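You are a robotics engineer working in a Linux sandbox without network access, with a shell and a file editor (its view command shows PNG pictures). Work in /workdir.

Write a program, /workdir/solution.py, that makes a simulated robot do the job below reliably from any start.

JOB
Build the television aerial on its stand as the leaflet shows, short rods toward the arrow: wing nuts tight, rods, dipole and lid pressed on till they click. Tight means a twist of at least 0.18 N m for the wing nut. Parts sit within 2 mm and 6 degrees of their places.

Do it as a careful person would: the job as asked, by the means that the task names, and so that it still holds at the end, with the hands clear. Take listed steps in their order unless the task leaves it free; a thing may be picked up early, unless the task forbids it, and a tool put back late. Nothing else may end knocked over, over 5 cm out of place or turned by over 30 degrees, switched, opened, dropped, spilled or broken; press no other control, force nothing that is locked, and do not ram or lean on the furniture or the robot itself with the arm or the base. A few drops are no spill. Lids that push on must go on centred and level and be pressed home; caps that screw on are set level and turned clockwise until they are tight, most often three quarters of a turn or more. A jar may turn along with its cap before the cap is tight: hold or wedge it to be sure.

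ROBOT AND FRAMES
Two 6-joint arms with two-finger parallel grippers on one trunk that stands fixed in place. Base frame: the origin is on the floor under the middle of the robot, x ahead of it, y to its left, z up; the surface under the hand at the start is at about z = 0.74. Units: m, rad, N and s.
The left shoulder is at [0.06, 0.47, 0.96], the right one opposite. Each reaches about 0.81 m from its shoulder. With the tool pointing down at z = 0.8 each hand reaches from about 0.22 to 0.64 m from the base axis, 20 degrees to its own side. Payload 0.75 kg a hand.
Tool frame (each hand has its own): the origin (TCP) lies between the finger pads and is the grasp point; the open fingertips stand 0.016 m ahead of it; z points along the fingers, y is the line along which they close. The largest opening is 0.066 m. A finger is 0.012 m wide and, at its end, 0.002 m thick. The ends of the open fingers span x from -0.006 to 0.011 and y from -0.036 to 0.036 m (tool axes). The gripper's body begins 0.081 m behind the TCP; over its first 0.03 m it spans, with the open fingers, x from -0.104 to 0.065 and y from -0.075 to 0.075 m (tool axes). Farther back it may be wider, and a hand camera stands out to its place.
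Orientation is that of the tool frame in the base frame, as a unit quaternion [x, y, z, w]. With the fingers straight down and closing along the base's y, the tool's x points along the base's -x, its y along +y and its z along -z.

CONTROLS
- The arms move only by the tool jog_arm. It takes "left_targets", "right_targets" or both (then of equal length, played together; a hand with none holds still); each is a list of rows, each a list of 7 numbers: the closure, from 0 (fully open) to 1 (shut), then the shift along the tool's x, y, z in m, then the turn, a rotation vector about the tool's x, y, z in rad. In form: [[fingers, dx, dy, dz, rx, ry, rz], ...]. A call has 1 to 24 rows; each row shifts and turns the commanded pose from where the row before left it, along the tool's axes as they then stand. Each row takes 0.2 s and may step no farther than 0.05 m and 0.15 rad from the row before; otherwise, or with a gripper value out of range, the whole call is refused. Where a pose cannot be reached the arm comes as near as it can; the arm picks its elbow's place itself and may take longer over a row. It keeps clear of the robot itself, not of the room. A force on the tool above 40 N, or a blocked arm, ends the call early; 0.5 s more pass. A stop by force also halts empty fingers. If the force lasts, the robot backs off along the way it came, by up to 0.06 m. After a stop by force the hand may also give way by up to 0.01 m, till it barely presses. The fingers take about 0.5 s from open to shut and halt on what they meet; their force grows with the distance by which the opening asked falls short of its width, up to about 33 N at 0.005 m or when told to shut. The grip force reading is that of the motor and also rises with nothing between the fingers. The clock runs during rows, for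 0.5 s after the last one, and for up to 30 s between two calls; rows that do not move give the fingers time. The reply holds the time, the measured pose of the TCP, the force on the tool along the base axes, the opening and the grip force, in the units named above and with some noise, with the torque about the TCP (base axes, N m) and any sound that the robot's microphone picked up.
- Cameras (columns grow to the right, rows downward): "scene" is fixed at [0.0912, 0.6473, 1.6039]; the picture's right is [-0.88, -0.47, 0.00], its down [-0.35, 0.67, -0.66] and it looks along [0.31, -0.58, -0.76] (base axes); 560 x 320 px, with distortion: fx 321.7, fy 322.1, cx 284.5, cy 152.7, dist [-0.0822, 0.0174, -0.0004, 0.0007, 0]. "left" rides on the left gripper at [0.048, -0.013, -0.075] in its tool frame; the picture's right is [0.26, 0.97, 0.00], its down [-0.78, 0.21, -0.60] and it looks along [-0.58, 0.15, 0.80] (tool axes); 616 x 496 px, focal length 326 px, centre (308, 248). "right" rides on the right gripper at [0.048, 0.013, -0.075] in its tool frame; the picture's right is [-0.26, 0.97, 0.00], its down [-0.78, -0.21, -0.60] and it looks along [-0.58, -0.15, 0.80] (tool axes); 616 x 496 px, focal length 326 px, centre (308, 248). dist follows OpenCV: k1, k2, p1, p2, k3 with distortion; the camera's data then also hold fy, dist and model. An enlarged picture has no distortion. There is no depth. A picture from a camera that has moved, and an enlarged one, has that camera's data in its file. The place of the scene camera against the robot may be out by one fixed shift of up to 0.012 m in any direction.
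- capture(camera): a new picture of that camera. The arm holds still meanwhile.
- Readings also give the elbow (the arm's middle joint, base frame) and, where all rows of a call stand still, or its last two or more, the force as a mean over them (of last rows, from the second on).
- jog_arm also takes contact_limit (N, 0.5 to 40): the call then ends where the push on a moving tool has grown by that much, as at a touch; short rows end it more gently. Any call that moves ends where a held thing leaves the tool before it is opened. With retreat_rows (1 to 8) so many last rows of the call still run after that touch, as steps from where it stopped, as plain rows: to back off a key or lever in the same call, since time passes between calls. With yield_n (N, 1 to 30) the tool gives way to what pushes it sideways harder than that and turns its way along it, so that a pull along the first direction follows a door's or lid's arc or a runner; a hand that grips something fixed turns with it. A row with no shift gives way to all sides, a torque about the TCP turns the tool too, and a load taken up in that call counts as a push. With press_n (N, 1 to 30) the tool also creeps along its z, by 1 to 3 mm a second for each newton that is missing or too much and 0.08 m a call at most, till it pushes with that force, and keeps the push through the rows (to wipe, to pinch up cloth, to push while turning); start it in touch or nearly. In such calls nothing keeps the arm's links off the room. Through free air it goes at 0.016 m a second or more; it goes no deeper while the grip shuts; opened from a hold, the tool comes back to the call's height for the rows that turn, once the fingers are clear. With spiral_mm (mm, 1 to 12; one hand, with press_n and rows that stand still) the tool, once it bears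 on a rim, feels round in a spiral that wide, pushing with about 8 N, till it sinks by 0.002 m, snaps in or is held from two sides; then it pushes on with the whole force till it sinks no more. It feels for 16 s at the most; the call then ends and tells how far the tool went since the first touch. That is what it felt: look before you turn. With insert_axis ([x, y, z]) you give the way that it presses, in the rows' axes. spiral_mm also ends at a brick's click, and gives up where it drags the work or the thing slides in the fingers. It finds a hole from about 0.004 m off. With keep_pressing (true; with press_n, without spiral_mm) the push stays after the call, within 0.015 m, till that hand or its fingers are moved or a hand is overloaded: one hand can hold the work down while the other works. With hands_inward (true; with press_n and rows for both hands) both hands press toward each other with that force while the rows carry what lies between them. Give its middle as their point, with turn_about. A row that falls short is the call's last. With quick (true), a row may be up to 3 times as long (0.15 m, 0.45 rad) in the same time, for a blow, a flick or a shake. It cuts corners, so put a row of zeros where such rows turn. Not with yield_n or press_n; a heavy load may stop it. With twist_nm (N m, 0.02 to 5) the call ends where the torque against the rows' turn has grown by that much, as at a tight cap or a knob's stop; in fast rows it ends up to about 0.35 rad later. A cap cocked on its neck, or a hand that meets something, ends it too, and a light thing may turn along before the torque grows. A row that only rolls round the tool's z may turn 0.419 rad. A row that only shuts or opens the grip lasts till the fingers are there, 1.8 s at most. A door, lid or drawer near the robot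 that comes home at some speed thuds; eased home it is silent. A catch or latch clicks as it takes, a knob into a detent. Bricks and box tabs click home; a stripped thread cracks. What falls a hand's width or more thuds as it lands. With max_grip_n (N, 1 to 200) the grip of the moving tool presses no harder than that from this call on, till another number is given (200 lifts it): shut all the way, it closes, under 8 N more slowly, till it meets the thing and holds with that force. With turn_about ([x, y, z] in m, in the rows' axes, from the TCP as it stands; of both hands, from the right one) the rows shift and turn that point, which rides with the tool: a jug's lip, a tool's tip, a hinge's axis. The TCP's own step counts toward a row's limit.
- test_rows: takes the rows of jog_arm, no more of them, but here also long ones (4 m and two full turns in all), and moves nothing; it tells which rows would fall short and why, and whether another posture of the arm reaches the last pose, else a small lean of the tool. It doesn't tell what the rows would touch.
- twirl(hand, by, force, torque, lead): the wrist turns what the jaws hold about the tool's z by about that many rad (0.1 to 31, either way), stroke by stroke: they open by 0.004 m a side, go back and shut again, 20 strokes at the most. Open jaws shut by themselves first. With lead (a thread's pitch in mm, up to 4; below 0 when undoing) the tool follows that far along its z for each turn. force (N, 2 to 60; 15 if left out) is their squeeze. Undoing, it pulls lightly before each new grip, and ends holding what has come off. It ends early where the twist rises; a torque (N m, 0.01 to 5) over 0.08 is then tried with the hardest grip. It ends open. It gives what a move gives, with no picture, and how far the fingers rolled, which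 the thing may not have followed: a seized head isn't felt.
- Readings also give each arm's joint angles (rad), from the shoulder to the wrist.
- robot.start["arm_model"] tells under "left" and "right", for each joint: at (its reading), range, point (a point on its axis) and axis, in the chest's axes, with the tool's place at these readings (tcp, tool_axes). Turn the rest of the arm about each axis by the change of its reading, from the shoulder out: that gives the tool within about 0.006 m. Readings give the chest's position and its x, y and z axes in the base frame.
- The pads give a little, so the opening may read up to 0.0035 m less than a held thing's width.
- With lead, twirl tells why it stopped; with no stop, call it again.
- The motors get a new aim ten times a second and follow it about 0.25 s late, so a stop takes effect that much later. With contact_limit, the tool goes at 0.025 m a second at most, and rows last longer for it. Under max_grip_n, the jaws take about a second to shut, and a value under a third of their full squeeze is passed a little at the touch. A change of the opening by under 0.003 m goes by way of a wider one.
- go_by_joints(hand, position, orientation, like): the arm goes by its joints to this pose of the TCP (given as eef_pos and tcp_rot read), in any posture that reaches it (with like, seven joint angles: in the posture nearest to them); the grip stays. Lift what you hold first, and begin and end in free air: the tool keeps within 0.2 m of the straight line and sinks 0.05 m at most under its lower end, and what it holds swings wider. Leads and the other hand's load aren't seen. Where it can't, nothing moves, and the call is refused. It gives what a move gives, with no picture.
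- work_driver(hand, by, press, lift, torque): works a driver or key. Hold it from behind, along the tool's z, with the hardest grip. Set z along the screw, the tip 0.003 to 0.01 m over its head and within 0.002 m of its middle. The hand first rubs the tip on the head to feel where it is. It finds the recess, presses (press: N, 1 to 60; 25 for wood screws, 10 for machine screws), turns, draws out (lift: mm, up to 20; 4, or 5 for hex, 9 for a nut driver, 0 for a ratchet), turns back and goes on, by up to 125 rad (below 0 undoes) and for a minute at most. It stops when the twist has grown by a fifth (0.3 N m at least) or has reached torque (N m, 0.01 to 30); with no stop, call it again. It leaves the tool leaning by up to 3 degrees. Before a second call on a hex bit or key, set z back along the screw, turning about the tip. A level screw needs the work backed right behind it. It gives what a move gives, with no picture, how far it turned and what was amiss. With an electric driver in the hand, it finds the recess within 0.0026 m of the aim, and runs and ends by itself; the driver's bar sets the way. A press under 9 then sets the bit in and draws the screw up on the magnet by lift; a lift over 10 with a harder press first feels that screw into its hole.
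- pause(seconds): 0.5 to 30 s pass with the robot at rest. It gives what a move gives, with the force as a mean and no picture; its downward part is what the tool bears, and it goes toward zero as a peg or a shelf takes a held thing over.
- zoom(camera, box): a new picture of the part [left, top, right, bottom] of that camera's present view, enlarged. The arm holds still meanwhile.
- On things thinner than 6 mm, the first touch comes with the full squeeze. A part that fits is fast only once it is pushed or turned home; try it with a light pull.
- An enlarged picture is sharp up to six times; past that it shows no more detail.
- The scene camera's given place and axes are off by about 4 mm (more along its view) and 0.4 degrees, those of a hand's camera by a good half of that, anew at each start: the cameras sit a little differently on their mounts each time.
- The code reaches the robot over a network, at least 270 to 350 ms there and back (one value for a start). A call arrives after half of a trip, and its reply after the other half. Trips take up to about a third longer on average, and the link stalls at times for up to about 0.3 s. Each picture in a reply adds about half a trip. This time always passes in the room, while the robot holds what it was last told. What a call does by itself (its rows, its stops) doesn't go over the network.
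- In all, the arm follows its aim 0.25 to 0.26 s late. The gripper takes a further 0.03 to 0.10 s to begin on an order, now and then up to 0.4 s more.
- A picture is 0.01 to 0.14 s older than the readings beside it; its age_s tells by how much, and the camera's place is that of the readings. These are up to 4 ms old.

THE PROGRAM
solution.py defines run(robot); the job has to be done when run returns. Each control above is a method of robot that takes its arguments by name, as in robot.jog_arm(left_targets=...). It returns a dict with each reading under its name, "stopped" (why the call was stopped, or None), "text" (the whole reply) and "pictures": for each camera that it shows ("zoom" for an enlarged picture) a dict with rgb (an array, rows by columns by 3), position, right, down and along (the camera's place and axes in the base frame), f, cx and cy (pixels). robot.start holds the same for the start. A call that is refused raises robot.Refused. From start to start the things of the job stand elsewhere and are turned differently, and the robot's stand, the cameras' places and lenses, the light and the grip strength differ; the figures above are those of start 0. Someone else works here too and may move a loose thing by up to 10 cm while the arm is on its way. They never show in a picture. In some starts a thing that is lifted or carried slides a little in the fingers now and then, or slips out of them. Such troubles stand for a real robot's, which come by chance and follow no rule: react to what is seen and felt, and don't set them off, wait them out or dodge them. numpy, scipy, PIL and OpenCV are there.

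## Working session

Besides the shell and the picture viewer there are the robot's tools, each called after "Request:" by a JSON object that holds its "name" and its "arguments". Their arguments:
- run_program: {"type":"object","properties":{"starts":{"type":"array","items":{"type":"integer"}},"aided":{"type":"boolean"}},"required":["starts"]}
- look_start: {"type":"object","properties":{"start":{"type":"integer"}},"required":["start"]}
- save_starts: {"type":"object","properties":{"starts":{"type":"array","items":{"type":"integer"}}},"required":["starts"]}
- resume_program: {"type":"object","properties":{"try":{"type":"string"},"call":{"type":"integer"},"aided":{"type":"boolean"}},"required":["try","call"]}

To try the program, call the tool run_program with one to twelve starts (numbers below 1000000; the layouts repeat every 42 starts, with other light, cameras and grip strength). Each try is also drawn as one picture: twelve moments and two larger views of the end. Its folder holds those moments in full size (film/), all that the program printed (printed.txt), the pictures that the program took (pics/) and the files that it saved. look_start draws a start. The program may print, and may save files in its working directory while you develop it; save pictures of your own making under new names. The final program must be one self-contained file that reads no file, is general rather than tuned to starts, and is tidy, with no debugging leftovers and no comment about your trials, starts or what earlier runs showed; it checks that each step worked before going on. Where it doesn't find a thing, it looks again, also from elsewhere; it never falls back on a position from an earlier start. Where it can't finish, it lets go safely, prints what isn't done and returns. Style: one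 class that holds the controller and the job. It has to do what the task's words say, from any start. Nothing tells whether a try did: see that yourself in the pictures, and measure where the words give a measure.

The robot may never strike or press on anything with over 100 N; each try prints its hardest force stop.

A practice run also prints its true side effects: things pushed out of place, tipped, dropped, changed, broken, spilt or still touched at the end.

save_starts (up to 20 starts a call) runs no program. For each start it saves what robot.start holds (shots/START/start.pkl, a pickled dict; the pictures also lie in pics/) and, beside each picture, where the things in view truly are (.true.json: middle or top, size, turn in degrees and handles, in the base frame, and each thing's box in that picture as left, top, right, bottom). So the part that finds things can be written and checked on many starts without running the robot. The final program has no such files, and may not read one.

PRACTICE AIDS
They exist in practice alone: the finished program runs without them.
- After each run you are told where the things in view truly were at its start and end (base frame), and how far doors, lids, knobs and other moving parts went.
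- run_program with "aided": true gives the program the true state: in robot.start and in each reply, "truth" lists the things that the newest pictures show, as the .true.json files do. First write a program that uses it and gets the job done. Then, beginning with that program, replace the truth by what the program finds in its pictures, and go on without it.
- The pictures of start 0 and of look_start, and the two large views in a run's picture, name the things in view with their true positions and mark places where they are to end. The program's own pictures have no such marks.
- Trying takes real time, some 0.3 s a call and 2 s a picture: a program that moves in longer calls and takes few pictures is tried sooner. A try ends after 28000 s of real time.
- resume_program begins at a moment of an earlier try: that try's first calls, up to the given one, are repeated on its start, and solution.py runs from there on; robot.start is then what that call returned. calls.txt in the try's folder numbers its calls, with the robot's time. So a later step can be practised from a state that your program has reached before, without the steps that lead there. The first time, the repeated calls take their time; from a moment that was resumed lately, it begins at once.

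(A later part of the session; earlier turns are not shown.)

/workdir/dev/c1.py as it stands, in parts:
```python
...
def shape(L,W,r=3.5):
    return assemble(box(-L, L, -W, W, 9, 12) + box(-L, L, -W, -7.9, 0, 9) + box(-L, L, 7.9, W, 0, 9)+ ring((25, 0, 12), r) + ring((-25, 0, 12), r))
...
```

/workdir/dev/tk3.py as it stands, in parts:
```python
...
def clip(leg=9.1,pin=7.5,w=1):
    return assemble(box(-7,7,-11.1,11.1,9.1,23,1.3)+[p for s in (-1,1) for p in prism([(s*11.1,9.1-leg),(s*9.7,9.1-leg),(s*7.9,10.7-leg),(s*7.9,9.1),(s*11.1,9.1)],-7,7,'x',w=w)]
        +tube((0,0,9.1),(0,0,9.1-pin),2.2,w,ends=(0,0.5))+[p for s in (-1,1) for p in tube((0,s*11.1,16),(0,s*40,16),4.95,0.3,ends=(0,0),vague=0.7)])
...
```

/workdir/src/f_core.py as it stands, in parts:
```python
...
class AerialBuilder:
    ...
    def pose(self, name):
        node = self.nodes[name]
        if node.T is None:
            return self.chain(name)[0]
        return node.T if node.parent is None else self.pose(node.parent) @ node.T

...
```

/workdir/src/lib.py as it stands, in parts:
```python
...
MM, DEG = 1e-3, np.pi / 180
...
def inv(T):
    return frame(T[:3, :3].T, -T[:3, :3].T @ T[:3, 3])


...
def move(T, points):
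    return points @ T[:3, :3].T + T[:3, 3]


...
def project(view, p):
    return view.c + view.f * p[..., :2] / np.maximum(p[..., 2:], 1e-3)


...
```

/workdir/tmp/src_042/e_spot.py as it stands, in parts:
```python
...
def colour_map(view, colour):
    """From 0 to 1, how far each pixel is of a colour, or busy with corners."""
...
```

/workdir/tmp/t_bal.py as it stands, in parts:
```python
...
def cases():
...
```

```bash
cd /workdir; cat src/i_job.py | sed -n 1,520p
```

```text
    # ---- taking and setting down
    def look(self, view, names, **slacks):
        """Fits the named parts in a view. Returns those that were found."""
        if set(names) & {'stand', *self.mounted}:
            self.locate_work(view)
        return [name for name in names if self.locate(view, name, slacks.get(name))]

    def neighbours(self, point, reach, without=()):
        """The parts within reach of a point, the nearest first."""
        gaps = {name: distance(SHAPES[kind], move(inv(T), point[None]), reach) for name, (kind, T) in self.layout().items() if name not in without}
        return sorted((name for name in gaps if gaps[name] < reach), key=gaps.get)

    def widest(self, T, least, points):
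        """The widest opening of the fingers that leaves them room at T."""
        return next((width for width in (OPENING, 0.05, 0.036) if width > least and hand_room(T, width, points) > 0.006), least)

    def holds(self, hand):
        return self.width(hand) > 0.004

    def take(self, name, way):
        """Picks a part up, unless it turns out to lie otherwise than was thought."""
        hand, planned, kind = way.hand, self.pose(name), self.nodes[name].kind
        self.park(OTHER[hand])
        goal = lambda back=0.0: backed(self.pose(name) @ way.G, back)
        self.travel(hand, self.joints_for(hand, goal(0.048)), self.widest(goal(0.048), way.opening, self.obstacles(self.layout())))
        self.loosen(name, spread(1, 1, 0.5, 1, 1, 2))
        view = self.picture(hand)
        self.look(view, self.neighbours(planned[:3, 3], 0.07, [name])[:3])
        rod, view.free = kind in ROD_LENGTHS, ~silhouette(view, self.blockers(view, [name]))
        found = self.locate(view, name, spread(8, 8, 4, 3, 8, 3) if rod else spread(8, 8, 4, 8, 8, 8))
        log('   likeness', name, found and (round(found.score, 2), round(likeness(view, kind, found.C), 2)))  # dev
        if not found or found.score * max(likeness(view, kind, found.C), 0.18 * rod) < 0.08:
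            self.refuted.append((kind, planned[:3, 3]))
            return self.forget(name)
        if rod and self.wavered < 2:
            self.check_roll(view, name)
        self.ground(name)
        change = offset(planned, self.pose(name))
        log('take', name, hand, 'change', mm(change), 'opening', round(way.opening, 3), 'lean', round(lean(goal()) / DEG), way.groping)  # dev
        if (norm(change[3:]) > 15 * DEG or self.joints_for(hand, goal(), -0.02) is None
                or fingertips_low(goal(), way.opening) < max(lowest(SHAPES[kind], self.pose(name)), TABLE) - 0.0015
                or hand_room(goal(), way.opening, self.obstacles(self.layout(), name)) < -0.0005):
            return
        self.glide(hand, goal(0.018), closure=1 - way.opening / OPENING)
        self.loosen(name, spread(0.5, 0.5, 0.2, 0.5, 0.5, 1))
        if not self.look(self.picture(hand), [name], **{name: spread(4, 4, 2, 4, 4, 4)}):
            self.forget(name)
            raise RuntimeError(f'the {name} is not to be seen from close by')
        self.glide(hand, goal(0.008))
        self.settle(hand, goal(0.008), 0.0015)
        self.glide(hand, goal())
        log('   grasp error', mm(offset(goal(), self.pose(hand))))  # dev
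        if way.groping:
            self.press(hand, 5, lambda: False, 3)
            self.relax(hand)
        self.grasp(hand, name, way)

    def grasp(self, hand, name, way):
        """Shuts the fingers on a part, slowly if they meet it at a slant, lifts it a little and looks how it is held."""
        if way.skew != (0, 0) and not (self.nodes[name].kind == 'nut' and way.grip.fits):
            for width in np.arange(way.opening - 0.008, way.grip.width, -0.005):
                self.set_fingers(hand, width)
        self.set_fingers(hand, 0)
        state(self, hand, 'gripped')  # dev
        self.grip[hand], self.clarity, self.wavered, gripped = way.grip, 0, 0, self.pose(hand)
        self.attach(name, hand)
        self.squeeze(name, way.grip)
        if -0.005 < self.width(hand) - way.grip.width < 0.0025:
            self.glide(hand, lifted(gripped, 0.008))
            self.check_hold(hand)
            if self.find_load(self.picture(hand), spread(4, 4, 4, 6, 6, 6)):
                self.chances = self.chances if self.sits_well(hand) else 0
                return
            self.glide(hand, gripped)
        self.refuted += [(self.nodes[name].kind, self.pose(name)[:3, 3])] * (not self.holds(hand))
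        self.let_go(hand, way.opening)
        self.forget(name)
        way.grip.cost += 1
        raise RuntimeError(f'the fingers have missed the {name}')

    def squeeze(self, name, grip):
        """Takes in that the jaws have turned and centred the part. They do not turn a nut about its round hub."""
        node, hub = self.nodes[name], self.nodes[name].kind == 'nut' and grip.width == HUB
        line = unit(np.array([0, 1, 0]) - node.T[:3, 2] * node.T[1, 2]) if hub else node.T[:3, :3] @ grip.G[:3, 1]
        node.T = turned(node.T, np.cross(line, [0, 1, 0]), PAD)
        node.T[1, 3] -= move(node.T @ grip.G, PAD)[1]
        self.loosen(name, spread(0.8, 0.8, 0.8, 3, 3, 12 if hub else 3))

    def sits_well(self, hand):
        """Whether the held part lies between the fingers about as its grip has it."""
        grip, G = self.grip[hand], inv(self.nodes[self.load(hand)].T)
        deeper = fingertips_low(grip.G, grip.width) - fingertips_low(G, grip.width)
        log('   in hand', round(math.acos(min(G[2, :3] @ grip.G[2, :3], 1)) / DEG), 'deeper', round(deeper * 1e3, 1))  # dev
        return G[2, :3] @ grip.G[2, :3] > math.cos(20 * DEG) and -0.006 < deeper < grip.spare

    def let_go(self, hand, width, parent=None):
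        """Opens the fingers that far, holding the part down if it is on a parent, and draws them back."""
        name = self.load(hand)
        self.relax(hand, HOLD_DOWN * bool(parent))
        self.attach(name, parent)
        self.loosen(name, spread(1, 1, 1.5, 2, 2, 2))
        self.set_fingers(hand, min(width, OPENING))
        self.glide(hand, backed(self.pose(hand), 0.04))

    def check_hold(self, hand):
        if not self.holds(hand):
            raise RuntimeError(f'the {self.load(hand)} has slipped out')

    def find_load(self, view, slack):
        """Fits the held part in a view, though it may have slid or turned between the pads. True if it was found."""
        name = self.load(view.hand)
        self.swivel(view.hand, 2 * DEG)
        found = self.match(view, name, slack, 8)
        if not found or found.score < 0.7 * self.clarity:
            self.swivel(view.hand, 20 * DEG)
            slack = spread(10, 10, 10, 12, 12, 12)
        found = self.locate(view, name, slack)
        self.clarity = found.score if found else 0
        return bool(found)

    def sight(self, hand, others, slack):
        """Takes a picture of the held part and of the parts it goes on. Returns the view if it shows the first of those."""
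        view = self.picture(hand)
        if self.load(hand) and not self.find_load(view, slack):
            self.chances = 0
            raise RuntimeError(f'the {self.load(hand)} is not to be seen in the fingers')
        return view if others[0] in self.look(view, others) else None

    def sight_closely(self, hand, others):
        """Looks again from just above the place. There the edges of its pocket are easily taken for the balun's."""
        self.sight(hand, others, spread(3, 3, 3, 5, 5, 5) / (4 if self.load(hand) == 'balun' else 1))

    def foresight(self, view, T, others):
        """How far the place below the fingers would be left in doubt by a view like this one with the tool at T."""
        hand, layout, below = view.hand, self.layout(), shift(*move(T, PAD)[:2], self.pose(others[0])[2, 3])
        eye, H = inv(T @ self.nodes[hand + ' camera'].T), np.diag(1 / spread(3, 3, 3, 1, 1, 1) ** 2)
        places = {name: eye @ (T @ self.nodes[name].T if name == self.load(hand) else U) for name, (_, U) in layout.items()}
        for name in others:
            shape, C = SHAPES[layout[name][0]], places[name]
            bodies = view.fingers + [(SHAPES[layout[other][0]], U) for other, U in places.items() if other != name]
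            s = samples(view, shape, C, overlapping(view, shape, C, bodies), 110)
            if len(s.p) >= 10:
                J = image_edges(view, C, s)[2] @ adjoint(inv(below) @ layout[name][1])
                H += J.T @ (J * (0.2 * s.w)[:, None])
        return math.sqrt(np.diag(np.linalg.inv(H))[:2].max())

    def vantages(self, hand, T, others):
        """Poses of the tool near T from which to look past the held part at those below, the best first."""
        if self.load(hand) == 'boom':
            return [T @ shift(y=y) for y in (0.03, -0.03, 0) if self.joints_for(hand, T @ shift(y=y), 0.02) is not None]
        view, points, options = self.view_of(hand, self.robot.start['pictures'][hand]), self.surroundings(hand), []
        for x, y, z in itertools.product((0, 0.03, -0.03), (0, 0.03, -0.03), (0, 0.025)):
            U = shift(*rz(heading(T @ frame(DOWN))) @ [x, y, z]) @ T
            q = self.joints_for(hand, U, 0.02)
            column = [q] + [self.joints_for(hand, lifted(U, height)) for height in (0.03, 0.06)]
            if q is not None and (not (x or y or z) or all(self.clearance(hand, c, points) > 0.008 for c in column if c is not None)):
                options.append((self.foresight(view, U, others) + 0.006 * norm([x, y, z]), U))
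        log('   vantages', [(round(c * 1e3, 2), (1e3 * (U - T)[:3, 3]).round().tolist()) for c, U in sorted(options, key=lambda o: o[0])[:4]], 'plain', round(options[0][0] * 1e3, 2))  # dev
        return [U for _, U in sorted(options, key=lambda option: option[0])[:3]]

    def hover(self, hand, goal, heights, others):
        """Brings a held part over its goal, looking on the way down, and from the side if it hides what lies below."""
        name, heights, seen = self.load(hand), [h for h in heights if self.joints_for(hand, goal(h), 0.02) is not None], False
        if not heights:
            raise RuntimeError(f'the place for the {name} is out of reach')
        for T in self.vantages(hand, goal(heights[0]), others):
            self.travel(hand, self.joints_for(hand, T))
            self.check_hold(hand)
            seen = self.sight(hand, others, spread(6, 6, 6, 8, 8, 8)) or seen
            log('   doubt', mm(self.doubt(name, others[0])))  # dev
            if seen and name != 'boom' and self.doubt(name, others[0])[:2].max() < 0.0008:
                break
        if not seen:
            self.shifted = True
            raise RuntimeError(f'the {others[0]} is not where it was')
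        if norm((goal(heights[0]) - self.pose(hand))[:3, 3]) > 0.012:
            self.travel(hand, self.joints_for(hand, goal(heights[0])))
        for above, height in zip(heights, heights[1:]):
            if norm((goal(above) - self.pose(hand))[:2, 3]) > 0.002:
                self.glide(hand, goal(above))
            self.glide(hand, goal(height))
            self.check_hold(hand)
            self.sight_closely(hand, others)

    def set_down(self, hand):
        """Sets the held part down on its stage, or on the best free place. Unless it surely stands there, it has to be found anew."""
        name, stage, width, step = self.load(hand), self.stage, self.grip[hand].width, self.step()
        kind, now = self.nodes[name].kind, self.obstacles(self.layout(), name)
        stands = stage is not None and tilt(inv(stage.T) @ stage.lands) < 0.05 and tilt(stage.lands) < 0.1
        self.stage, self.chances = None, 0
        if stage is None:
            seatings = self.seatings(step, self.pose(step.on), now) if step.kind == kind else []
            stage = self.staging(kind, hand, inv(self.nodes[name].T), width, now, now, seatings)
        if stage is None:
            raise RuntimeError(f'there is no free place for the {name}')
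        goal = lambda height: lifted(stage.T, height) @ inv(self.nodes[name].T)
        self.shunned.append(stage.T[:3, 3])
        self.travel(hand, self.joints_for(hand, goal(0.015)))
        self.shunned.pop()
        self.check_hold(hand)
        seen = self.find_load(self.picture(hand), spread(6, 6, 6, 8, 8, 8))
        log('SET DOWN', name, seen, stands, brief(stage.T), 'lean', round(lean(goal(0)) / DEG))  # dev
        if self.joints_for(hand, goal(0), -0.02) is None or lowest(BODY, goal(0)) < MAT + 0.002 or hand_room(goal(0), width, now) < -0.002:
            raise RuntimeError(f'the {name} has turned in the fingers')
        gap = max(MAT - 0.001 - fingertips_low(goal(0), width), 0 if seen else 0.008)
        self.glide(hand, goal(gap + 0.004))
        self.glide(hand, goal(gap - 0.002), 0.003)
        self.let_go(hand, width + 0.008)
        self.transfers += 1
        if stands and not gap:
            self.nodes[name].T = frame(rz(heading(self.pose(name))), (*self.pose(name)[:2, 3], stage.lands[2, 3]))
        else:
            self.forget(name)

    # ---- screwing
    def stroke(self, hand, middle, end, width, **options):
        """Sets the fingers and then rolls them about their middle to that angle. Returns why that was stopped, if it was.

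        Only open fingers are brought back on their line: what holds others off it would fling them the other way."""
        start = offset(middle, self.pose(hand))[5]
        path = [self.eased(hand, self.q[hand] - np.eye(6)[5] * SIDE[hand] * (angle - start), rolled(middle, angle), [0, 2, 3, 4, 5])
                for angle in np.linspace(start, end, int(abs(end - start) / 0.4) + 2)]
        aims = [self.aim[hand]] + self.aims_along(hand, path[1:], None if self.width(hand) > CLEAR - 0.005 else path[0])
        return self.jog(hand, aims, 1 - width / OPENING, quick=True, **options)

    def twist(self, hand):
        """The torque with which the wrist turns clockwise."""
        return -float(self.pose(hand)[:3, 2] @ self.reply[hand + '_ft_torque'])

    def find_nut(self, view, name, step, askew=False):
        """Looks for a nut that sits on its stud, or hangs askew on it. Returns how far it is above its seat, or None."""
        seat, fits = lifted(step.seats[0], -step.thread), []
        places, doubt = (ASKEW, spread(2, 2, 2, 7, 7, 12)) if askew else ([shift(z=0.001), shift(z=0.0045)], spread(0.8, 0.8, 2.5, 1, 1, 12))
        for place, yaw in itertools.product(places, np.arange(6) * np.pi / 6):
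            T = seat @ place @ frame(rz(yaw))
            self.add(name, step.on, T, doubt)
            fits.append((self.match(view, name, tries=0), T))
        found, T = max(fits, key=lambda item: item[0].score if item[0] else 0)
        self.add(name, step.on, T, doubt)
        return offset(seat, self.nodes[name].T)[2] if found and self.locate(view, name, tries=0) else None

    def spin(self, hand, name, middle, height):
        """Turns a nut that is so high above its seat by its wings, half a turn a stroke. True if it has become tight."""
        angle = lambda: offset(middle, self.pose(hand))[5]
< truncated lines 246-274 >
...aise RuntimeError(f'there is no room to turn the {name}')
        way = min(filter(None, ways), key=lambda way: way.cost)
        hand, planned = way.hand, seat()
        log('SCREW', name, hand, 'cost', round(way.cost, 1), 'room', round(way.room * 1e3, 1), 'lean', round(lean(way.T) / DEG))  # dev
        middle = lambda: self.leant(hand, shift(*(seat() - planned)) @ way.T, seat() + WINGS * UP)
        goal = lambda back=0.0: backed(rolled(middle(), 0), back)
        self.park(OTHER[hand])
        for _ in range(7):
            self.travel(hand, self.joints_for(hand, goal(0.03) @ frame(rz((0, 1.3, -1.3)[misses]))), CLEAR)
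            self.loosen('stand', 3 * SLIDING)
            view = self.sight(hand, others, None)
            if view is None:
                self.shifted = True
                raise RuntimeError(f'the {step.on} is not where it was')
            height = self.find_nut(view, name, step)
            log('NUT', name, height and round(height * 1e3, 1), tight); show_truth(self, hand, 'nut', 'stand')  # dev
            misses = misses + 1 if height is None else 0
            if misses > 2 and not tight and self.find_nut(view, name, step, True) is None:
                self.forget(name)
            if misses > 2 or (tight and not misses and height < 0.0035):
                return tight
            if misses:
                continue
            if norm(seat() - planned) > 0.012:
                raise RuntimeError('the stand has given way')
            self.glide(hand, goal(0.012))
            self.look(self.picture(hand), others + [name])
            self.glide(hand, goal(0.003))
            self.settle(hand, goal(0.003), 0.001)
            self.glide(hand, goal())
            log('   middle', round(lean(middle()) / DEG), self.q[hand].round(2))  # dev
            tight = self.spin(hand, name, middle(), height)
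            self.relax(hand)
            self.set_fingers(hand, CLEAR)
            self.ease(hand, backed(self.pose(hand), 0.025), [0, 1, 3, 4, 5])
        raise RuntimeError(f'the {name} does not get tight')

    # ---- mounting
    def fixture(self, step, point):
        """The parts by which the place of a step is told."""
        near = [name for name in self.neighbours(point, 0.05) if name in self.mounted or name == 'stand']
        return [step.on] + [name for name in near if name != step.on][:3]

    def lower(self, hand, goal, height, step):
        """Lowers a held part bit by bit until it bears on something, clicks or is as low as it may go.

        Near a touch the shoulder does it: whether that sticks or slips, the part stays on its line. Once the part
        is guided by what it goes on, it is not steered any more."""
        stalls, free = 0, True
        while stalls < 3 and height() > step.floor:
            before = height()
            free = free and not stalls and before > step.first - 0.001
            target = lambda z: goal(z) if free else lifted(self.pose(hand), z - before)
            if 0.005 < before < step.first - 0.006:
                self.glide(hand, target(max(before - 0.009, 0.002)))
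            else:
                self.ease(hand, target(min(before - 0.003, max(step.first - 0.002, before - 0.005))), [1, 3, 4, 5])
            state(self, hand, f'lower {mm(offset(goal(0) @ self.nodes[self.load(hand)].T, self.pose(self.load(hand))))}')  # dev
            stalls = stalls + 1 if before - height() < 0.001 else 0
            if self.bearing(hand) > 7 or self.clicked:
                return

    def press(self, hand, limit, done, count=9):
        """Presses down harder and harder, up to a limit, until it is done."""
        for _ in range(count):
            if done() or self.bearing(hand) > limit:
                return
            self.push(hand, 4)
            state(self, hand, 'push')  # dev

    def snap(self, hand, step, height):
        """Presses a held part that is astride till it clicks; a rod harder once its pin is in. One that is held by its tube would only tip."""
        done = lambda: self.clicked or height() < -0.01
        if self.grip[hand].width > TUBE:
            self.press(hand, step.force, done)
            if height() < 0.002:
                self.press(hand, 15, done)

    def entered(self, hand, step, place, pecks, others):
        """Whether a part is in, by its place over the seat and by how much lower it has got than when it was blocked.

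        One that is held at a slant does not click; if it is seen to be down, it can be let go and pressed home."""
        levels, height = [peck.level for peck in pecks], place()[2]
        if step.clicks and self.clicked and (step.kind in STRADDLING or self.fast()):
            return True
        if step.kind not in STRADDLING:
            return max(levels) - levels[-1] > step.drop or (not step.thread and height < min(0.6 * step.first, 0.004))
        if self.swept < 2 or height > 0.001 or levels[-1] > min(levels) + 0.0015:
            return False
        self.swivel(hand, 6 * DEG)
        self.sight_closely(hand, others)
        log('   down?', mm(place()))  # dev
        return place()[2] < 0.001 and norm(place()[:2]) < 0.0035 and norm(place()[3:]) < 8 * DEG

    def next_peck(self, step, pecks):
        """Where beside its seat to try a part next. Legs first feel across the boom; once they are astride, the pin feels along it."""
        if step.kind in STRADDLING:
            astride = [k for k, peck in enumerate(pecks) if peck.height < step.first - 0.0036]
            across, since = (pecks[astride[-1]].aside[1], len(pecks) - 1 - astride[-1]) if astride else (0, len(pecks))
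            return np.array([SWEEP[self.swept % len(SWEEP)], across + SWEEP[since]])
        pecks = pecks[bool(step.thread):]
        deepest = min(pecks, key=lambda peck: peck.level, default=None)
        found = any(peck.level - deepest.level > step.drop for peck in pecks)
        return PECKS[len(pecks)] + (deepest.at if found else 0)

    def insert(self, hand, step, seat, others):
        """Brings a part that hovers over its seat down on it. Where it is blocked, it tries the places round about.

        A nut drops so little that it is first set beside the hole, to feel how high the stud is."""
        name, tip, pecks = self.load(hand), self.tip(hand), []
        place = lambda: offset(self.pose(step.on) @ seat, self.pose(name))
        height = lambda: place()[2]
        for _ in PECKS:
            feeling, self.clicked = step.thread and not pecks, False
            aside = 0.005 * (inv(self.pose(step.on) @ seat) @ self.pose(hand))[:2, 1] if feeling else self.next_peck(step, pecks)
            goal = lambda z: self.pose(step.on) @ seat @ shift(*aside, z) @ inv(self.nodes[name].T)
            self.settle(hand, goal(step.first + 0.005), 0.001 if feeling else 0.0005)
            self.lower(hand, goal, height, step)
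            if step.kind in STRADDLING and height() < step.first - 0.003:
                self.swept += 1
                self.snap(hand, step, height)
            pecks.append(Rec(aside=aside, level=move(forward(hand, self.q[hand]), tip)[2], at=place()[:2], height=height()))
            drop = max(peck.level for peck in pecks) - pecks[-1].level
            log('PECK', name, aside * 1e3, mm(place()), self.clicked, round(drop * 1e3, 1)); len(pecks) % 3 or show_truth(self, hand, step.kind, above=0.8, fresh=True)  # dev
            if self.entered(hand, step, place, pecks, others):
                return
            if step.kind not in ('balun', 'lid', *STRADDLING) and drop < 0.0005 and abs(height() - step.first) < 0.005:
                D = self.relative(name, step.on)[0]
                self.tie(name, step.on, lifted(D, step.first - height()), spread(1e3, 1e3, 0.5 if step.thread else 1.5, 1e3, 1e3, 1e3))
            self.rise(hand, step, seat, others)
        raise RuntimeError(f'the {name} does not go on')

    def rise(self, hand, step, seat, others):
        """Lifts a part that was blocked off its place, and looks at both again."""
        name = self.load(hand)
        self.relax(hand)
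        self.glide(hand, lifted(self.pose(hand), step.first + 0.008 - min(offset(self.pose(step.on) @ seat, self.pose(name))[2], step.first)))
        self.check_hold(hand)
        self.glide(hand, self.pose(step.on) @ seat @ shift(z=step.first + 0.006) @ inv(self.nodes[name].T))
        self.loosen('stand', SLIDING / 2)
        self.loosen(name, spread(0.3, 0.3, 0.3, 1, 1, 0.5))
        self.swivel(hand, 4 * DEG)
        self.sight_closely(hand, others)
        self.check_grip(hand, self.pose(step.on) @ seat)

    def check_grip(self, hand, T):
        """Makes sure that the part still lies so in the fingers that they can bring it to T."""
        name = self.load(hand)
        tool = T @ inv(self.nodes[name].T)
        if (not self.sits_well(hand) or self.joints_for(hand, tool, -0.02) is None
                or hand_room(tool, self.grip[hand].width, self.obstacles(self.layout(), name)) < -0.004):
            raise RuntimeError(f'the {name} sits badly in the fingers')

    def mount(self, hand, step):
        """Puts the held part on its seat and lets go of it."""
        name, width = self.load(hand), self.grip[hand].width
        others, points = self.fixture(step, (self.pose(step.on) @ step.seats[0])[:3, 3]), self.obstacles(self.layout(), name)
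        cost, seat = seat_option(hand, inv(self.nodes[name].T), width, step, self.pose(step.on), points)
        log('mount', name, hand, 'cost', round(cost, 1), others)  # dev
        if cost == np.inf:
            cost, seat = seat_option(hand, self.grip[hand].G, width, step, self.pose(step.on), points)
        goal = lambda height: lifted(self.pose(step.on) @ seat, height) @ inv(self.nodes[name].T)
        self.loosen('stand', SLIDING)
        tight = distance(SHAPES[step.kind], move(inv(lifted(self.pose(step.on) @ seat, step.first + 0.025)), points)) < 0.01
        self.hover(hand, goal, [step.first + more for more in [0.055] * tight + [0.025, 0.007]], others)
        log('   doubt', mm(self.doubt(name, step.on)), 'lean', round(lean(self.pose(hand)) / DEG), 'room', hand_room(goal(0), width, self.obstacles(self.layout(), name)), 'in hand', mm(offset(inv(self.grip[hand].G), self.nodes[name].T)))  # dev
        self.checkpoint('hover ' + name)  # dev
        self.chances = 0
        self.check_grip(hand, self.pose(step.on) @ seat)
        self.insert(hand, step, seat, others)
        self.placed, self.nodes[name].seat = Rec(name=name, hand=hand, tries=0), seat
        rooms = {gap: hand_room(self.pose(hand), width + gap, self.obstacles(self.layout(), name)) for gap in (0.018, 0.013, 0.008)}
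        self.let_go(hand, width + next(gap for gap in rooms if rooms[gap] > min(rooms[0.008] - 0.0005, 0.003)), step.on)
        self.set_fingers(hand, self.widest(self.pose(hand), self.width(hand), self.obstacles(self.layout())))
        self.checkpoint('set ' + name)  # dev

    def fast(self):
        """Whether the part that was last put on has clicked, and none has popped off."""
        return self.clicked and self.unlatched(1) <= 0

    def off_seat(self, view, name, step):
        """How far off its seat a view shows a part, or None. It is also sought farther away, but cannot lie below its seat."""
        seat = self.nodes[name].seat
        self.loosen('stand', 2 * SLIDING)
        self.add(name, step.on, seat, spread(1, 1, 2, 2, 2, 2))
        self.look(view, self.fixture(step, self.pose(name)[:3, 3]))
        for slack in (spread(4, 4, 6, 6, 6, 6), None):
            self.add(name, step.on, seat, spread(1, 1, 2, 2, 2, 2))
            found = self.locate(view, name, slack)
            if offset(seat, self.nodes[name].T)[2] > -0.002:
                break
        return offset(seat, self.nodes[name].T) if found else None

    def seated(self, name, step, hand):
        """Looks whether a part sits on its seat: with the hand that is over it, if there is one, and if need be from other sides.

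        The balun's shiny can is hard to measure, but its pocket leaves it little play."""
        views, place = [self.picture(hand)] if hand else [], (self.pose(step.on) @ self.nodes[name].seat)[:3, 3]
        aside, above, turn_limit = (0.008, 0.01, 12) if step.kind == 'balun' else (0.0022, 0.007, 6) if step.clicks else (0.003, 0.005, 6)
        for k in range(3):
            if len(views) <= k:
                self.look_down(views, place, 0.18)
            off = self.off_seat(views[k], name, step) if len(views) > k else None
            log('PLACED', name, off is not None, off is not None and mm(off), self.clicked, self.unlatched(1)); show_truth(self, hand, step.kind, above=0.8)  # dev
            if step.clicks and self.fast():
                return True
            if off is not None:
                return norm(off[:2]) < aside and off[2] < above and norm(off[3:]) < turn_limit * DEG
        self.forget(name)
        return False

    @contextlib.contextmanager
    def touching(self, name, way, others, force):
        """Brings the hand to a part and shuts the fingers; afterwards they let go of it, pressing down with that force."""
        hand, goal = way.hand, lambda back=0.0: backed(self.pose(name) @ way.G, back)
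        points, backs = self.obstacles(self.layout()), [back for back in (0.035, 0.05, 0.065) if self.joints_for(hand, goal(back)) is not None]
        back = max(backs, key=lambda back: min(hand_room(goal(back), 0, points), 0.008), default=0.035)
        self.park(OTHER[hand])
        self.travel(hand, self.joints_for(hand, goal(back)), self.widest(goal(back), way.opening, points))
        self.look(self.picture(hand), others + [name])
        self.glide(hand, goal(back), closure=1 - way.opening / OPENING)
        self.glide(hand, goal(0.008))
        self.settle(hand, goal(0.008), 0.001)
        self.glide(hand, goal())
        self.set_fingers(hand, 0)
        try:
            yield hand
        finally:
            self.relax(hand, force)
            self.set_fingers(hand, way.opening)
            self.glide(hand, backed(self.pose(hand), 0.04))

    def press_home(self, name, step):
        """Presses on a part that sits on its seat until it clicks."""
        way = pressing_way(step.kind, self.pose(name), self.obstacles(self.layout(), name))
        log('PRESS HOME', name, way and (way.hand, round(way.cost, 1)))  # dev
        if way:
            with self.touching(name, way, self.fixture(step, self.pose(name)[:3, 3]), HOLD_DOWN) as hand:
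                self.press(hand, step.force, self.fast, 12)

    def secure(self, step):
        """Finishes the step whose part was let go on its seat, or notes that the part has come off."""
        name = self.placed.name
        self.placed.tries += bool(step.thread)
        done = self.screw(name, step) if step.thread else self.seated(name, step, self.placed.hand)
        if done and step.clicks and not self.fast():
            self.placed.hand, self.placed.tries = None, self.placed.tries + 1
```

```bash
cd /workdir; sed -n 244,276p src/i_job.py; sed -n 520,666p src/i_job.py
```

```text
        """Turns a nut that is so high above its seat by its wings, half a turn a stroke. True if it has become tight."""
        angle = lambda: offset(middle, self.pose(hand))[5]
        astray = lambda: norm(offset(rolled(middle, angle()), self.pose(hand))[:2])
        self.stroke(hand, middle, wrap(heading(inv(middle) @ self.pose(name) @ frame(DOWN)), np.pi), CLEAR)
        for k in range(22):
            if angle() > STROKE / 2 - 0.3:
                self.stroke(hand, middle, angle() - STROKE, CLEAR)
                state(self, hand, f'   back off {mm(offset(rolled(middle, angle()), self.pose(hand)))}')  # dev
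            stopped = self.stroke(hand, middle, STROKE / 2, DRIVE if height - k * PITCH / 2 > 0.003 else FINISH, twist_nm=0.25)
            state(self, hand, f'stroke {k} twist {self.twist(hand):.2f} off {mm(offset(rolled(middle, angle()), self.pose(hand)))}')  # dev
            while stopped and 'torque' in stopped and angle() < STROKE / 2 + 0.1 and astray() < 0.006:
                self.stroke(hand, middle, angle() + 0.11, CLENCH)
                state(self, hand, f'tighten twist {self.twist(hand):.2f} at {angle():.2f} off {mm(offset(rolled(middle, angle()), self.pose(hand)))}')  # dev
                if self.twist(hand) > 0.4:
                    return True
            if astray() > 0.007:
                break
        return False

    def leant(self, hand, T, pivot):
        """The pose T, leant about a pivot toward the shoulder as far as need be to reach it."""
        poses = [turned(T, k * DEG * unit(np.cross(UP, SHOULDER[hand] - pivot)), pivot) for k in range(12)]
        return next((U for U in poses if all(self.joints_for(hand, backed(rolled(U, 0), back), 0.05) is not None for back in (0, 0.03))), T)

    def screw(self, name, step):
        """Screws a nut that sits on its stud down till it is tight. False if it has come off."""
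        seat, tight, misses = lambda: (self.pose(step.on) @ lifted(step.seats[0], -step.thread))[:3, 3], False, 0
        others = self.fixture(step, seat())
        ways = [turning_way(hand, seat(), self.obstacles(self.layout(), name)) for hand in HANDS]
        if not any(ways):
            raise RuntimeError(f'there is no room to turn the {name}')
        way = min(filter(None, ways), key=lambda way: way.cost)
        hand, planned = way.hand, seat()
            self.placed.hand, self.placed.tries = None, self.placed.tries + 1
            self.press_home(name, step)
            done = self.clicked
            if not done and self.placed.tries < (5 if name == 'dipole' else 2):
                return
        self.placed = None
        if not done:
            self.attach(name, None)
            raise RuntimeError(f'the {name} has not stayed on its seat')
        if not step.thread:
            self.tie(name, step.on, self.nodes[name].seat, spread(0.4, 0.4, 0.4, 0.7, 0.7, 0.7))
        self.mounted.append(name)
        self.latched += min(self.unlatched(), 0)
        self.checkpoint('done ' + name)  # dev

    def refasten(self):
        """After a pop, takes up again the step of the next part that may have made it."""
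        self.suspects = [name for name in self.suspects if name in self.mounted and self.steps[self.mounted.index(name)].clicks]
        log('REFASTEN', self.suspects, self.unlatched())  # dev
        if self.suspects:
            index = self.mounted.index(self.suspects.pop(0))
            self.placed, self.clicked = Rec(name=self.mounted.pop(index), hand=None, tries=0), True
            self.steps.insert(len(self.mounted), self.steps.pop(index))
        else:
            self.latched += self.unlatched()

    # ---- the job
    def fetch(self, step):
        """Takes up a part for a step, or one that has to be moved first."""
        name, way = self.best_way(step)
        if way is None:
            self.forget(name)
            raise RuntimeError(f'there is no way to take the {name}')
        log('WAY', name, way.hand, round(way.cost, 1), 'staged' if way.stage else 'direct', way.skew)  # dev
        for other in self.layout() if way.stage is None else ():
            aside = other not in self.mounted + ['stand', name] and self.cleared.count(other) < 6 and self.clearing(other, name)
            if aside:
                name, way = other, aside
                self.cleared.append(other)
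                log('CLEARING', name, way.hand, way.skew)  # dev
                break
        self.stage, self.chances = way.stage, 0 if way.stage else 3
        self.take(name, way)

    def advance(self):
        """Takes the next action toward the step whose turn it is."""
        step, hand = self.step(), next(filter(self.load, HANDS), None)
        if hand and not self.holds(hand):
            self.forget(self.load(hand))
        elif self.shifted:
            self.find_stand()
        elif hand and self.chances:
            self.chances -= 1
            self.mount(hand, step)
        elif hand:
            self.set_down(hand)
        elif not self.placed and (self.lost_at is not None or not self.loose(step.kind)):
            self.seek(step.kind)
        elif not self.make_room():
            (self.secure if self.placed else self.fetch)(step)

    def withdraw(self):
        """Takes each hand away from whatever it may touch: straight up, or else back along the fingers."""
        for hand in HANDS:
            points = self.surroundings(hand)
            room = self.clearance(hand, self.q[hand], points)
            if room < 0.01:
                self.relax(hand)
                for goal in (lifted(self.pose(hand), 0.025), backed(self.pose(hand), 0.025)):
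                    q = self.joints_for(hand, goal)
                    if q is not None and self.clearance(hand, q, points) > min(room - 0.0005, 0.005):
                        self.glide(hand, goal)
                        break

    def attempt(self, action, *arguments):
        """Does an action; after a setback the hands draw back. True if it went well."""
        try:
            action(*arguments)
            return True
        except Exception as setback:
            log('SETBACK', repr(setback), '' if type(setback) is RuntimeError else traceback.format_exc()); show_truth(self, None, 'stand', self.step().kind, fresh=True)  # dev
            if action != self.withdraw:
                self.attempt(self.withdraw)
            return False

    def complete(self):
        """Keeps at the next step until it is done and no click is missing, or it has gone wrong too often."""
        count, setbacks, self.transfers, self.swept = len(self.mounted), 0, 0, 0
        for _ in range(90):
            if setbacks > PATIENCE or (len(self.mounted) > count and self.unlatched() <= 0):
                break
            setbacks += not self.attempt(self.refasten if len(self.mounted) > count else self.advance)
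        return len(self.mounted) > count

    def slide_stand(self, by):
        """Takes the stand by its head, or by what lies on that, and slides it so far."""
        name = ['stand', *self.mounted][min(len(self.mounted), 2)]
        T, points = self.pose(name), self.obstacles(self.layout(), name)
        self.slides.append(np.zeros(3))
        ways = [pick_option(hand, grip, name, T, points) for hand in HANDS for grip in GRIPS[name] if grip.fits or name == 'stand']
        way = min(filter(None, ways), default=None,
                  key=lambda way: way.cost + effort(way.hand, shift(*by) @ T @ way.G) + pull_cost(way.hand, T[:3, 3], by))
        log('SLIDE', by * 1e3, name, way and (way.hand, round(way.cost, 1), round(pull_cost(way.hand, T[:3, 3], by), 1)), np.round(self.reaches()[2:4], 3))  # dev
        if way is None:
            raise RuntimeError('there is no way to take hold of the stand')
        with self.touching(name, way, [], 0) as hand:
            start, self.shifted = self.pose(hand)[:3, 3], True
            for force in range(14, 35, 4):
                rest = by - self.slides[-1]
                if rest @ unit(by) > 0.003:
                    ahead = self.lead[hand][0] + self.pressure(hand, force, unit(rest))
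                    self.jog(hand, [q + ahead for q in self.line(hand, shift(*rest) @ self.pose(hand), 0.004)])
                    gone = (self.pose(hand)[:3, 3] - start) * [1, 1, 0]
                    self.nodes['stand'].T, self.slides[-1] = shift(*gone - self.slides[-1]) @ self.pose('stand'), gone
                    state(self, hand, f'slid {force} {gone * 1e3}'); show_truth(self, hand, 'stand', fresh=True)  # dev

    def make_room(self):
        """Slides the stand if that helps, but not from under a part that is not fast yet, unless that is a nut that would not get tight."""
        by = self.room_to_make() if len(self.slides) < 8 and (not self.placed or (self.step().thread and self.placed.tries)) else None
        if by is not None:
            self.attempt(self.slide_stand, by)
        return by is not None

    def prepare(self):
        """Finds the parts and makes room. Of the two nuts on the clamp, the farther comes first, unless it is too far for now."""
        self.seek()
        if not self.loose('stand'):
            raise RuntimeError('the stand is not to be found')
        self.make_room()
        first, second = (far if far > 0.608 else -far for far in self.reaches()[2:4])
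        if second < first:
            self.steps[2:4] = self.steps[3], self.steps[2]

    def retire(self, hand):
        """Sets down what the hand still holds and takes it clear of the work."""
        if self.load(hand) and self.holds(hand):
            self.set_down(hand)
        self.park(hand)

    def build(self):
        """Does the steps in their order, and tells what is left undone."""
        if any(self.attempt(self.prepare) for _ in range(3)):
            all(self.complete() for _ in LEAFLET)
        for hand in HANDS:
            any(self.attempt(self.retire, hand) for _ in range(3))
        left = [step.kind for step in self.steps[len(self.mounted):]]
        print('not done: ' + ', '.join(left) if left else 'the aerial is built')
```

```bash
cd /workdir; cat src/c_parts.py; grep -n "def colour_map" -A28 src/*_*.py | cut -c1-220 | head -80; grep -n "^def \|^class " src/a_base.py src/b_prim.py src/d_vision.py src/e_spot.py src/e_plan.py | cut -d: -f3- | tr '\n' ';' | cut -c1-6000
```

```text
def legs(length, height):
    """The two legs of a clip, which straddle the boom."""
    return [p for s in (-1, 1) for p in prism([(s * 11.1, 0), (s * 9.7, 0), (s * 7.9, 1.6), (s * 7.9, height), (s * 11.1, height)],
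                                              -length, length, 'x', w=0.6)]


def stud(x, foot, top):
    return tube((x, 0, foot), (x, 0, top - 1), 2.8, ends=(0.5, 0)) + ring((x, 0, top), 2.0, rim=True)


def rod_shape(half):
    return (box(-7, 7, -11.1, 11.1, 9.1, 23, 1.3, w=2) + legs(7, 9.1) + tube((0, 0, 9.1), (0, 0, 4.5), 1.9, 0.6, ends=(0, 0), vague=0.3)
            + [p for s in (-1, 1) for p in tube((0, s * 11.1, 16), (0, s * half, 16), 4.95, ends=(1, 5), vague=0.7)])


def stand_shape():
    arrow = [(89.6, -9.2), (124.6, -9.2), (124.6, -22.4), (155, 0), (124.6, 22.4), (124.6, 9.2), (89.6, 9.2)]
    return (box(-170, 170, -42.5, 42.5, 0, 8.5, 2) + tube((-10.1, 0, 8.5), (-10.1, 0, 79.8), 12.4, ends=(0.5, 0))
            + box(-50.2, 30, -13.3, 13.3, 79.8, 85.8, 1.8) + stud(-35.1, 85.8, 112) + stud(14.9, 85.8, 112)
            + outline([(x, y, 8.6) for x, y in arrow]))


def boom_shape(sides=1.0):
    holes = [ring((x, 0, 15), 3.35 if abs(x) == 25 else 2.37, w=3) for x in (-125, -68, -25, 25, 70, 125, 180, 235, 290)]
    ends = [outline([(x, -7.5, 15), (x, 7.5, 15)]) for x in (-279.5, 305.5)] if sides < 1 else []
    return box(-279.5, 305.5, -7.5, 7.5, 0, 15, w=sides) + stud(-265, 15, 28) + sum(holes + ends, [])


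def clamp_shape():
    return (box(-37.5, 37.5, -11.1, 11.1, 9, 12) + box(-37.5, 37.5, -11.1, -7.9, 0, 9) + box(-37.5, 37.5, 7.9, 11.1, 0, 9)
            + [p for x in (-25, 25) for p in ring((x, 0, 12), 3.7, w=2) + ring((x, 0, 9), 3.7, (0, 0, -1), 2)])


def nut_shape():
    wing = [(5.3, 0), (12.25, 4.5), (16, 12.2), (14.5, 19), (9.35, 19), (5.3, 9.5)]
    return (tube((0, 0, 0), (0, 0, 9), 7.26) + ring((0, 0, 9), 3.3) + ring((0, 0, 0), 3.3, (0, 0, -1))
            + [p for s in (-1, 1) for p in prism([(s * x, z) for x, z in wing], -1.5, 1.5, 'y')])


def bracket_shape():
    pieces = box(-24.6, 25.4, -7.4, 7.4, 9.5, 13) + ring((-44.5, 0, 13), 3.5, w=2)
    for x0, x1 in ((-55.5, -24.6), (25.4, 43.3)):
        pieces += box(x0, x1, -11, 11, 9.5, 13) + box(x0, x1, -11, -8.1, 0, 9.5) + box(x0, x1, 8.1, 11, 0, 9.5)
    for x, top in STEPS:
        pieces += box(x - 12, x + 12, -7.4, 7.4, top - 12, top) + ring((x, 0, top), 2.4, w=2)
        if top > 25:
            pieces += box(x - 12, x - 7, -7, 7, 13, top - 12)
    return pieces


def dipole_shape():
    pieces = (box(-22.3, 22.3, -27, 27, 14.8, 22, 2.7) + box(-18.5, 18.5, -23.5, 23.5, 22, 28) + legs(20, 14.8)
              + outline([(14.5, 19.5, 28), (-14.5, 19.5, 28), (-14.5, -19.5, 28), (14.5, -19.5, 28)]))
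    for s in (-1, 1):
        bow = [(16.45 * np.cos(a), s * (108 + 16.45 * np.sin(a)), 17.25) for a in np.linspace(0, np.pi, 5)]
        path = [(16.45, s * 27, 17.25)] + bow + [(-16.45, s * 27, 17.25)]
        for a, b in zip(path, path[1:]):
            pieces += tube(a, b, 2.85, ends=(0, 0), vague=0.6)
    return pieces


def balun_shape():
    return box(-14, 14, -19, 19, 0, 1.3) + box(-8, 8, -10.6, 10.6, -2, 20, 3.4) + ring((0, 14.2, 1.5), 3) + ring((0, -14.2, 1.5), 3)


def lid_shape():
    return box(-22, 22, -27, 27, 0, 24, 1) + outline([(x, y, 0) for x, y in ((19, 24), (-19, 24), (-19, -24), (19, -24))], (0, 0, -1))


def finger_shape(s, apart=0.0):
    """A finger in the tool's frame, on side s and that many mm from the middle."""
    tip, root, knuckle, carrier = [(x0, x1, s * (apart + y0), s * (apart + y1), z) for x0, x1, y0, y1, z in (
        (-1.5, 8.6, 0.2, 1.7, 15.7), (-17.5, 17.5, 4.5, 22.2, -30), (-27, 28, 6.4, 25, -42), (-33, 29, 8.3, 25, -62))]
    return loft(tip, root) + loft(root, knuckle, w=0) + loft(knuckle, carrier, w=0)


STEPS = ((-4.5, 25), (19.5, 59), (43.4, 93))
ROD_LENGTHS = {'reflector': 139, 'red': 84, 'yellow': 74, 'green': 64}
SHAPES = {kind: assemble(pieces) for kind, pieces in {
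    'stand': stand_shape(), 'boom': boom_shape(), 'clamp': clamp_shape(), 'nut': nut_shape(), 'bracket': bracket_shape(),
    'dipole': dipole_shape(), 'balun': balun_shape(), 'lid': lid_shape(),
    **{kind: rod_shape(half) for kind, half in ROD_LENGTHS.items()}}.items()}
FINGERS = {s: assemble(finger_shape(s)) for s in (-1, 1)}
TABLE, MAT, MAT_SIZE, WORK_AREA = 0.740, 0.747, np.array([0.36, 0.9]), np.array([0.33, 0.72])
MAT_SHAPE = assemble(box(-180, 180, -450, 450, -2, 0))
SINGLE = ('stand', 'boom', 'clamp', 'bracket', 'dipole', 'balun', 'lid')


src/e_spot.py:34:def colour_map(view, colour):
src/e_spot.py-35-    """From 0 to 1, how far each pixel is of a colour, or busy with corners."""
src/e_spot.py-36-    hue, saturation, value = cv2.split(cv2.cvtColor(view.rgb.astype(np.float32) / 255, cv2.COLOR_RGB2HSV))
src/e_spot.py-37-    if colour == 'busy':
src/e_spot.py-38-        level = np.sqrt(np.maximum(cv2.cornerMinEigenVal(cv2.GaussianBlur(value, (0, 0), 0.7), 7), 0)) / 0.05
src/e_spot.py-39-    elif colour == 'silver':
src/e_spot.py-40-        level = cv2.dilate(np.minimum((value - 0.35) / 0.15, (0.4 - saturation) / 0.1), np.ones((3, 3), np.uint8))
src/e_spot.py-41-    elif colour == 'brass':
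src/e_spot.py-42-        level = np.maximum(colour_map(view, 'yellow'), (view.rgb[..., 0] - 175.0) / 30)
src/e_spot.py-43-    elif colour == 'white':
src/e_spot.py-44-        level = np.minimum((value - 0.45) / 0.35, (0.4 - saturation) / 0.15)
src/e_spot.py-45-    elif colour == 'black':
src/e_spot.py-46-        level = np.minimum((0.66 - value) / 0.18, np.where(np.abs(hue - 212) < 25, (0.3 - saturation) / 0.1, (0.16 - saturation * value) / 0.06))
src/e_spot.py-47-    else:
src/e_spot.py-48-        low, high = HUES[colour]
src/e_spot.py-49-        level = np.minimum((saturation - 0.2) / 0.15, (value - 0.1) / 0.1) * ((hue - low) % 360 < high - low)
src/e_spot.py-50-    return level.clip(0, 1).astype(np.float32)
src/e_spot.py-51-
src/e_spot.py-52-
src/e_spot.py-53-def silhouette(view, bodies, grow=2):
src/e_spot.py-54-    """Which pixels some shapes cover."""
src/e_spot.py-55-    mask = np.zeros(view.rgb.shape[:2], np.uint8)
src/e_spot.py-56-    for shape, C in bodies:
src/e_spot.py-57-        for solid in shape.solids:
src/e_spot.py-58-            corners = move(C, solid.corners)
src/e_spot.py-59-            if corners[:, 2].max() > 0.01:
src/e_spot.py-60-                corners[:, 2] = np.maximum(corners[:, 2], 0.01)
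src/e_spot.py-61-                cv2.fillConvexPoly(mask, cv2.convexHull(np.rint(project(view, corners)).astype(np.int32)), 1)
src/e_spot.py-62-    return cv2.dilate(mask, np.ones((2 * grow + 1,) * 2, np.uint8)) > 0
def rx(a):;def ry(a):;def rz(a):;def turn(vector):;def rotvec(R):;def frame(R=None, p=(0, 0, 0)):;def shift(x=0.0, y=0.0, z=0.0):;def inv(T):;def norm(v):;def unit(v):;def move(T, points):;def nudge(T, x):;def offset(T, U):;def adjoint(T):;def spread(*values):;def heading(T):;def tilt(T):;def wrap(angle, period=2 * np.pi):;def tool_axes(yaw, pitch=0.0, roll=0.0):;def lifted(T, height):;def backed(T, distance):;def turned(T, vector, point):;def links(hand, q):;def forward(hand, q):;def jacobian(hand, q):;def gravity_load(hand, q):;def within_range(q, margin):;def inverse(hand, T, margin=0.0):;def read_pose(reply, hand):;def joints_at(hand, q, T):;def read_joints(reply, hand):;def camera_pose(picture):;def edge(a, b, n1, n2, r=0.0, w=1.0, vague=0.12):;def prism(poly, lo, hi, axis='z', r=0.0, w=1.0):;def box(x0, x1, y0, y1, z0, z1, r=0.0, w=1.0):;def loft(low, high, w=1.0):;def spokes(axis, n):;def ring(centre, radius, axis=(0, 0, 1), w=1.0, rim=False):;def tube(a, b, radius, w=1.0, ends=(1, 1), vague=0.12):;def outline(points, normal=(0, 0, 1), w=1.0):;def seam(e, planes):;def assemble(pieces):;def joined(bodies):;def make_view(picture):;def project(view, p):;def cached(count):;def slopes(view, blur):;def hidden(eye, points, shape):;def edge_points(E, part, eye):;def samples(view, shape, C, blockers=(), count=300):;def overlapping(view, shape, C, bodies, margin=30):;def image_edges(view, C, s):;def crossings(view, uv, n, reach, blur):;def fit(view, shape, C, prior, cover, reach, blockers=()):;def direction_maps(view, shrink):;def slide(view, shape, C, cells, shrink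, blockers=()):;def peaks(score, count):;def search(view, shape, prior, cover, blockers=(), tries=4, others=()):;def rest_poses(kind):;def mark(colour, size, count=1, point=None):;def colour_map(view, colour):;def silhouette(view, bodies, grow=2):;def on_plane(view, camera, uv, height):;def mat_view(view, C):;def within_reach(points):;def patches(view, camera, kind, free):;def bearings(view, camera, uv, radius, free):;def guesses(spot, camera, kind, free):;def likeness(view, kind, C):;def rod_rolls(view, camera, kind, T, blockers):;def lying_doubt(kind, T, sideways):;def matches(view, camera, kind, poses, blockers):;def surface_points(shape):;def boxed(points, low, high):;def around(points, middle, reach):;def distance(shape, points, far=0.03):;def lowest(shape, T):;def fingertips_low(T, width):;def hand_room(T, width, points):;def arm_room(hand, q, points):;def lean(T):;def strain(q, T):;def grips(point, width, yaw=0, fits=True, cost=0.0, pitches=range(-48, 49, 8), rolls=(0,), depth=5.0, spare=5.0):;def pinches(point, width, axis):;def taps(top):;def resting(kind, R):;def grounded(kind, R):;def righting(kind, G, width):;def leaflet_step(kind, on, x, z, first, turns=2, thread=0.0):;def effort(hand, T):;def posture_cost(hand, T, width, points, rise=0.008):;def skews(kind, grip, bold=False):;def pick_option(hand, grip, kind, T, points, bold=False):;def transfer_picks(kind, T, points, bold=False):;def pressing_way(kind, T, points):;def easiest_pick(kind, T, points):;def seat_option(hand, G, width, step, fixture, points):;def direct_way(kind, T, points, seatings):;def rolled(T, angle):;def turning_way(hand, seat, points):;def pull_cost(hand, point, by):;
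```

```bash
cd /workdir/tmp; grep -n "^HUES" -A3 ../src/e_spot.py; cat > t_bal2.py <<'E'
src=open('t_bal.py').read().split("if __name__")[0]; exec(src)
ims=[]
for tag,b,view,step,seat in cases():
    C=inv(b.pose(view.camera))@b.pose('dipole')
    g=colour_map(view,'green'); t=np.linspace(-0.8,0.8,15)
    out=[]
    sides=[[(s*16.7,19.5*k,28) for k in t] for s in (-1,1)]+[[(14.5*k,s*21.7,28) for k in t] for s in (-1,1)]
    for side in sides:
        uv=np.rint(project(view,move(C,np.array(side)*MM))).astype(int).clip(0,np.array(g.shape[::-1])-1)
        out.append(round(float(g[uv[:,1],uv[:,0]].mean()),2))
    print(tag,out)
E
python3 t_bal2.py
```

```text
30:HUES = {'red': (-20, 11), 'orange': (11, 33), 'yellow': (31, 68), 'green': (80, 165), 'blue': (192, 232)}
31-
32-
33-@cached(18)
41/10 [0.0, 0.0, 0.0, 0.0]
41/23 [0.0, 0.0, 0.0, 0.0]
41/24 [0.0, 0.0, 0.0, 0.0]
41/25 [0.0, 0.0, 0.0, 0.0]
41/27 [0.0, 0.0, 0.0, 0.0]
41/29 [0.0, 0.0, 0.0, 0.0]
41/30 [0.0, 0.0, 0.0, 0.0]
41/31 [0.0, 0.0, 0.0, 0.0]
41/32 [0.0, 0.0, 0.0, 0.0]
41/33 [0.0, 0.0, 0.0, 0.0]
42/26 [0.0, 0.0, 0.0, 0.0]
42/28 [0.0, 0.0, 0.0, 0.0]
42/29 [0.0, 0.0, 0.0, 0.0]
42/33 [0.0, 0.0, 0.22, 0.0]
42/34 [0.0, 0.0, 0.0, 0.0]
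42/35 [0.0, 0.0, 0.0, 0.0]
42/36 [0.0, 0.0, 0.0, 0.0]
42/37 [0.0, 0.0, 0.0, 0.0]
42/38 [0.0, 0.0, 0.0, 0.0]
42/39 [0.0, 0.0, 0.0, 0.0]
42/40 [0.0, 0.0, 0.0, 0.0]
42/41 [0.0, 0.0, 0.0, 0.0]
```

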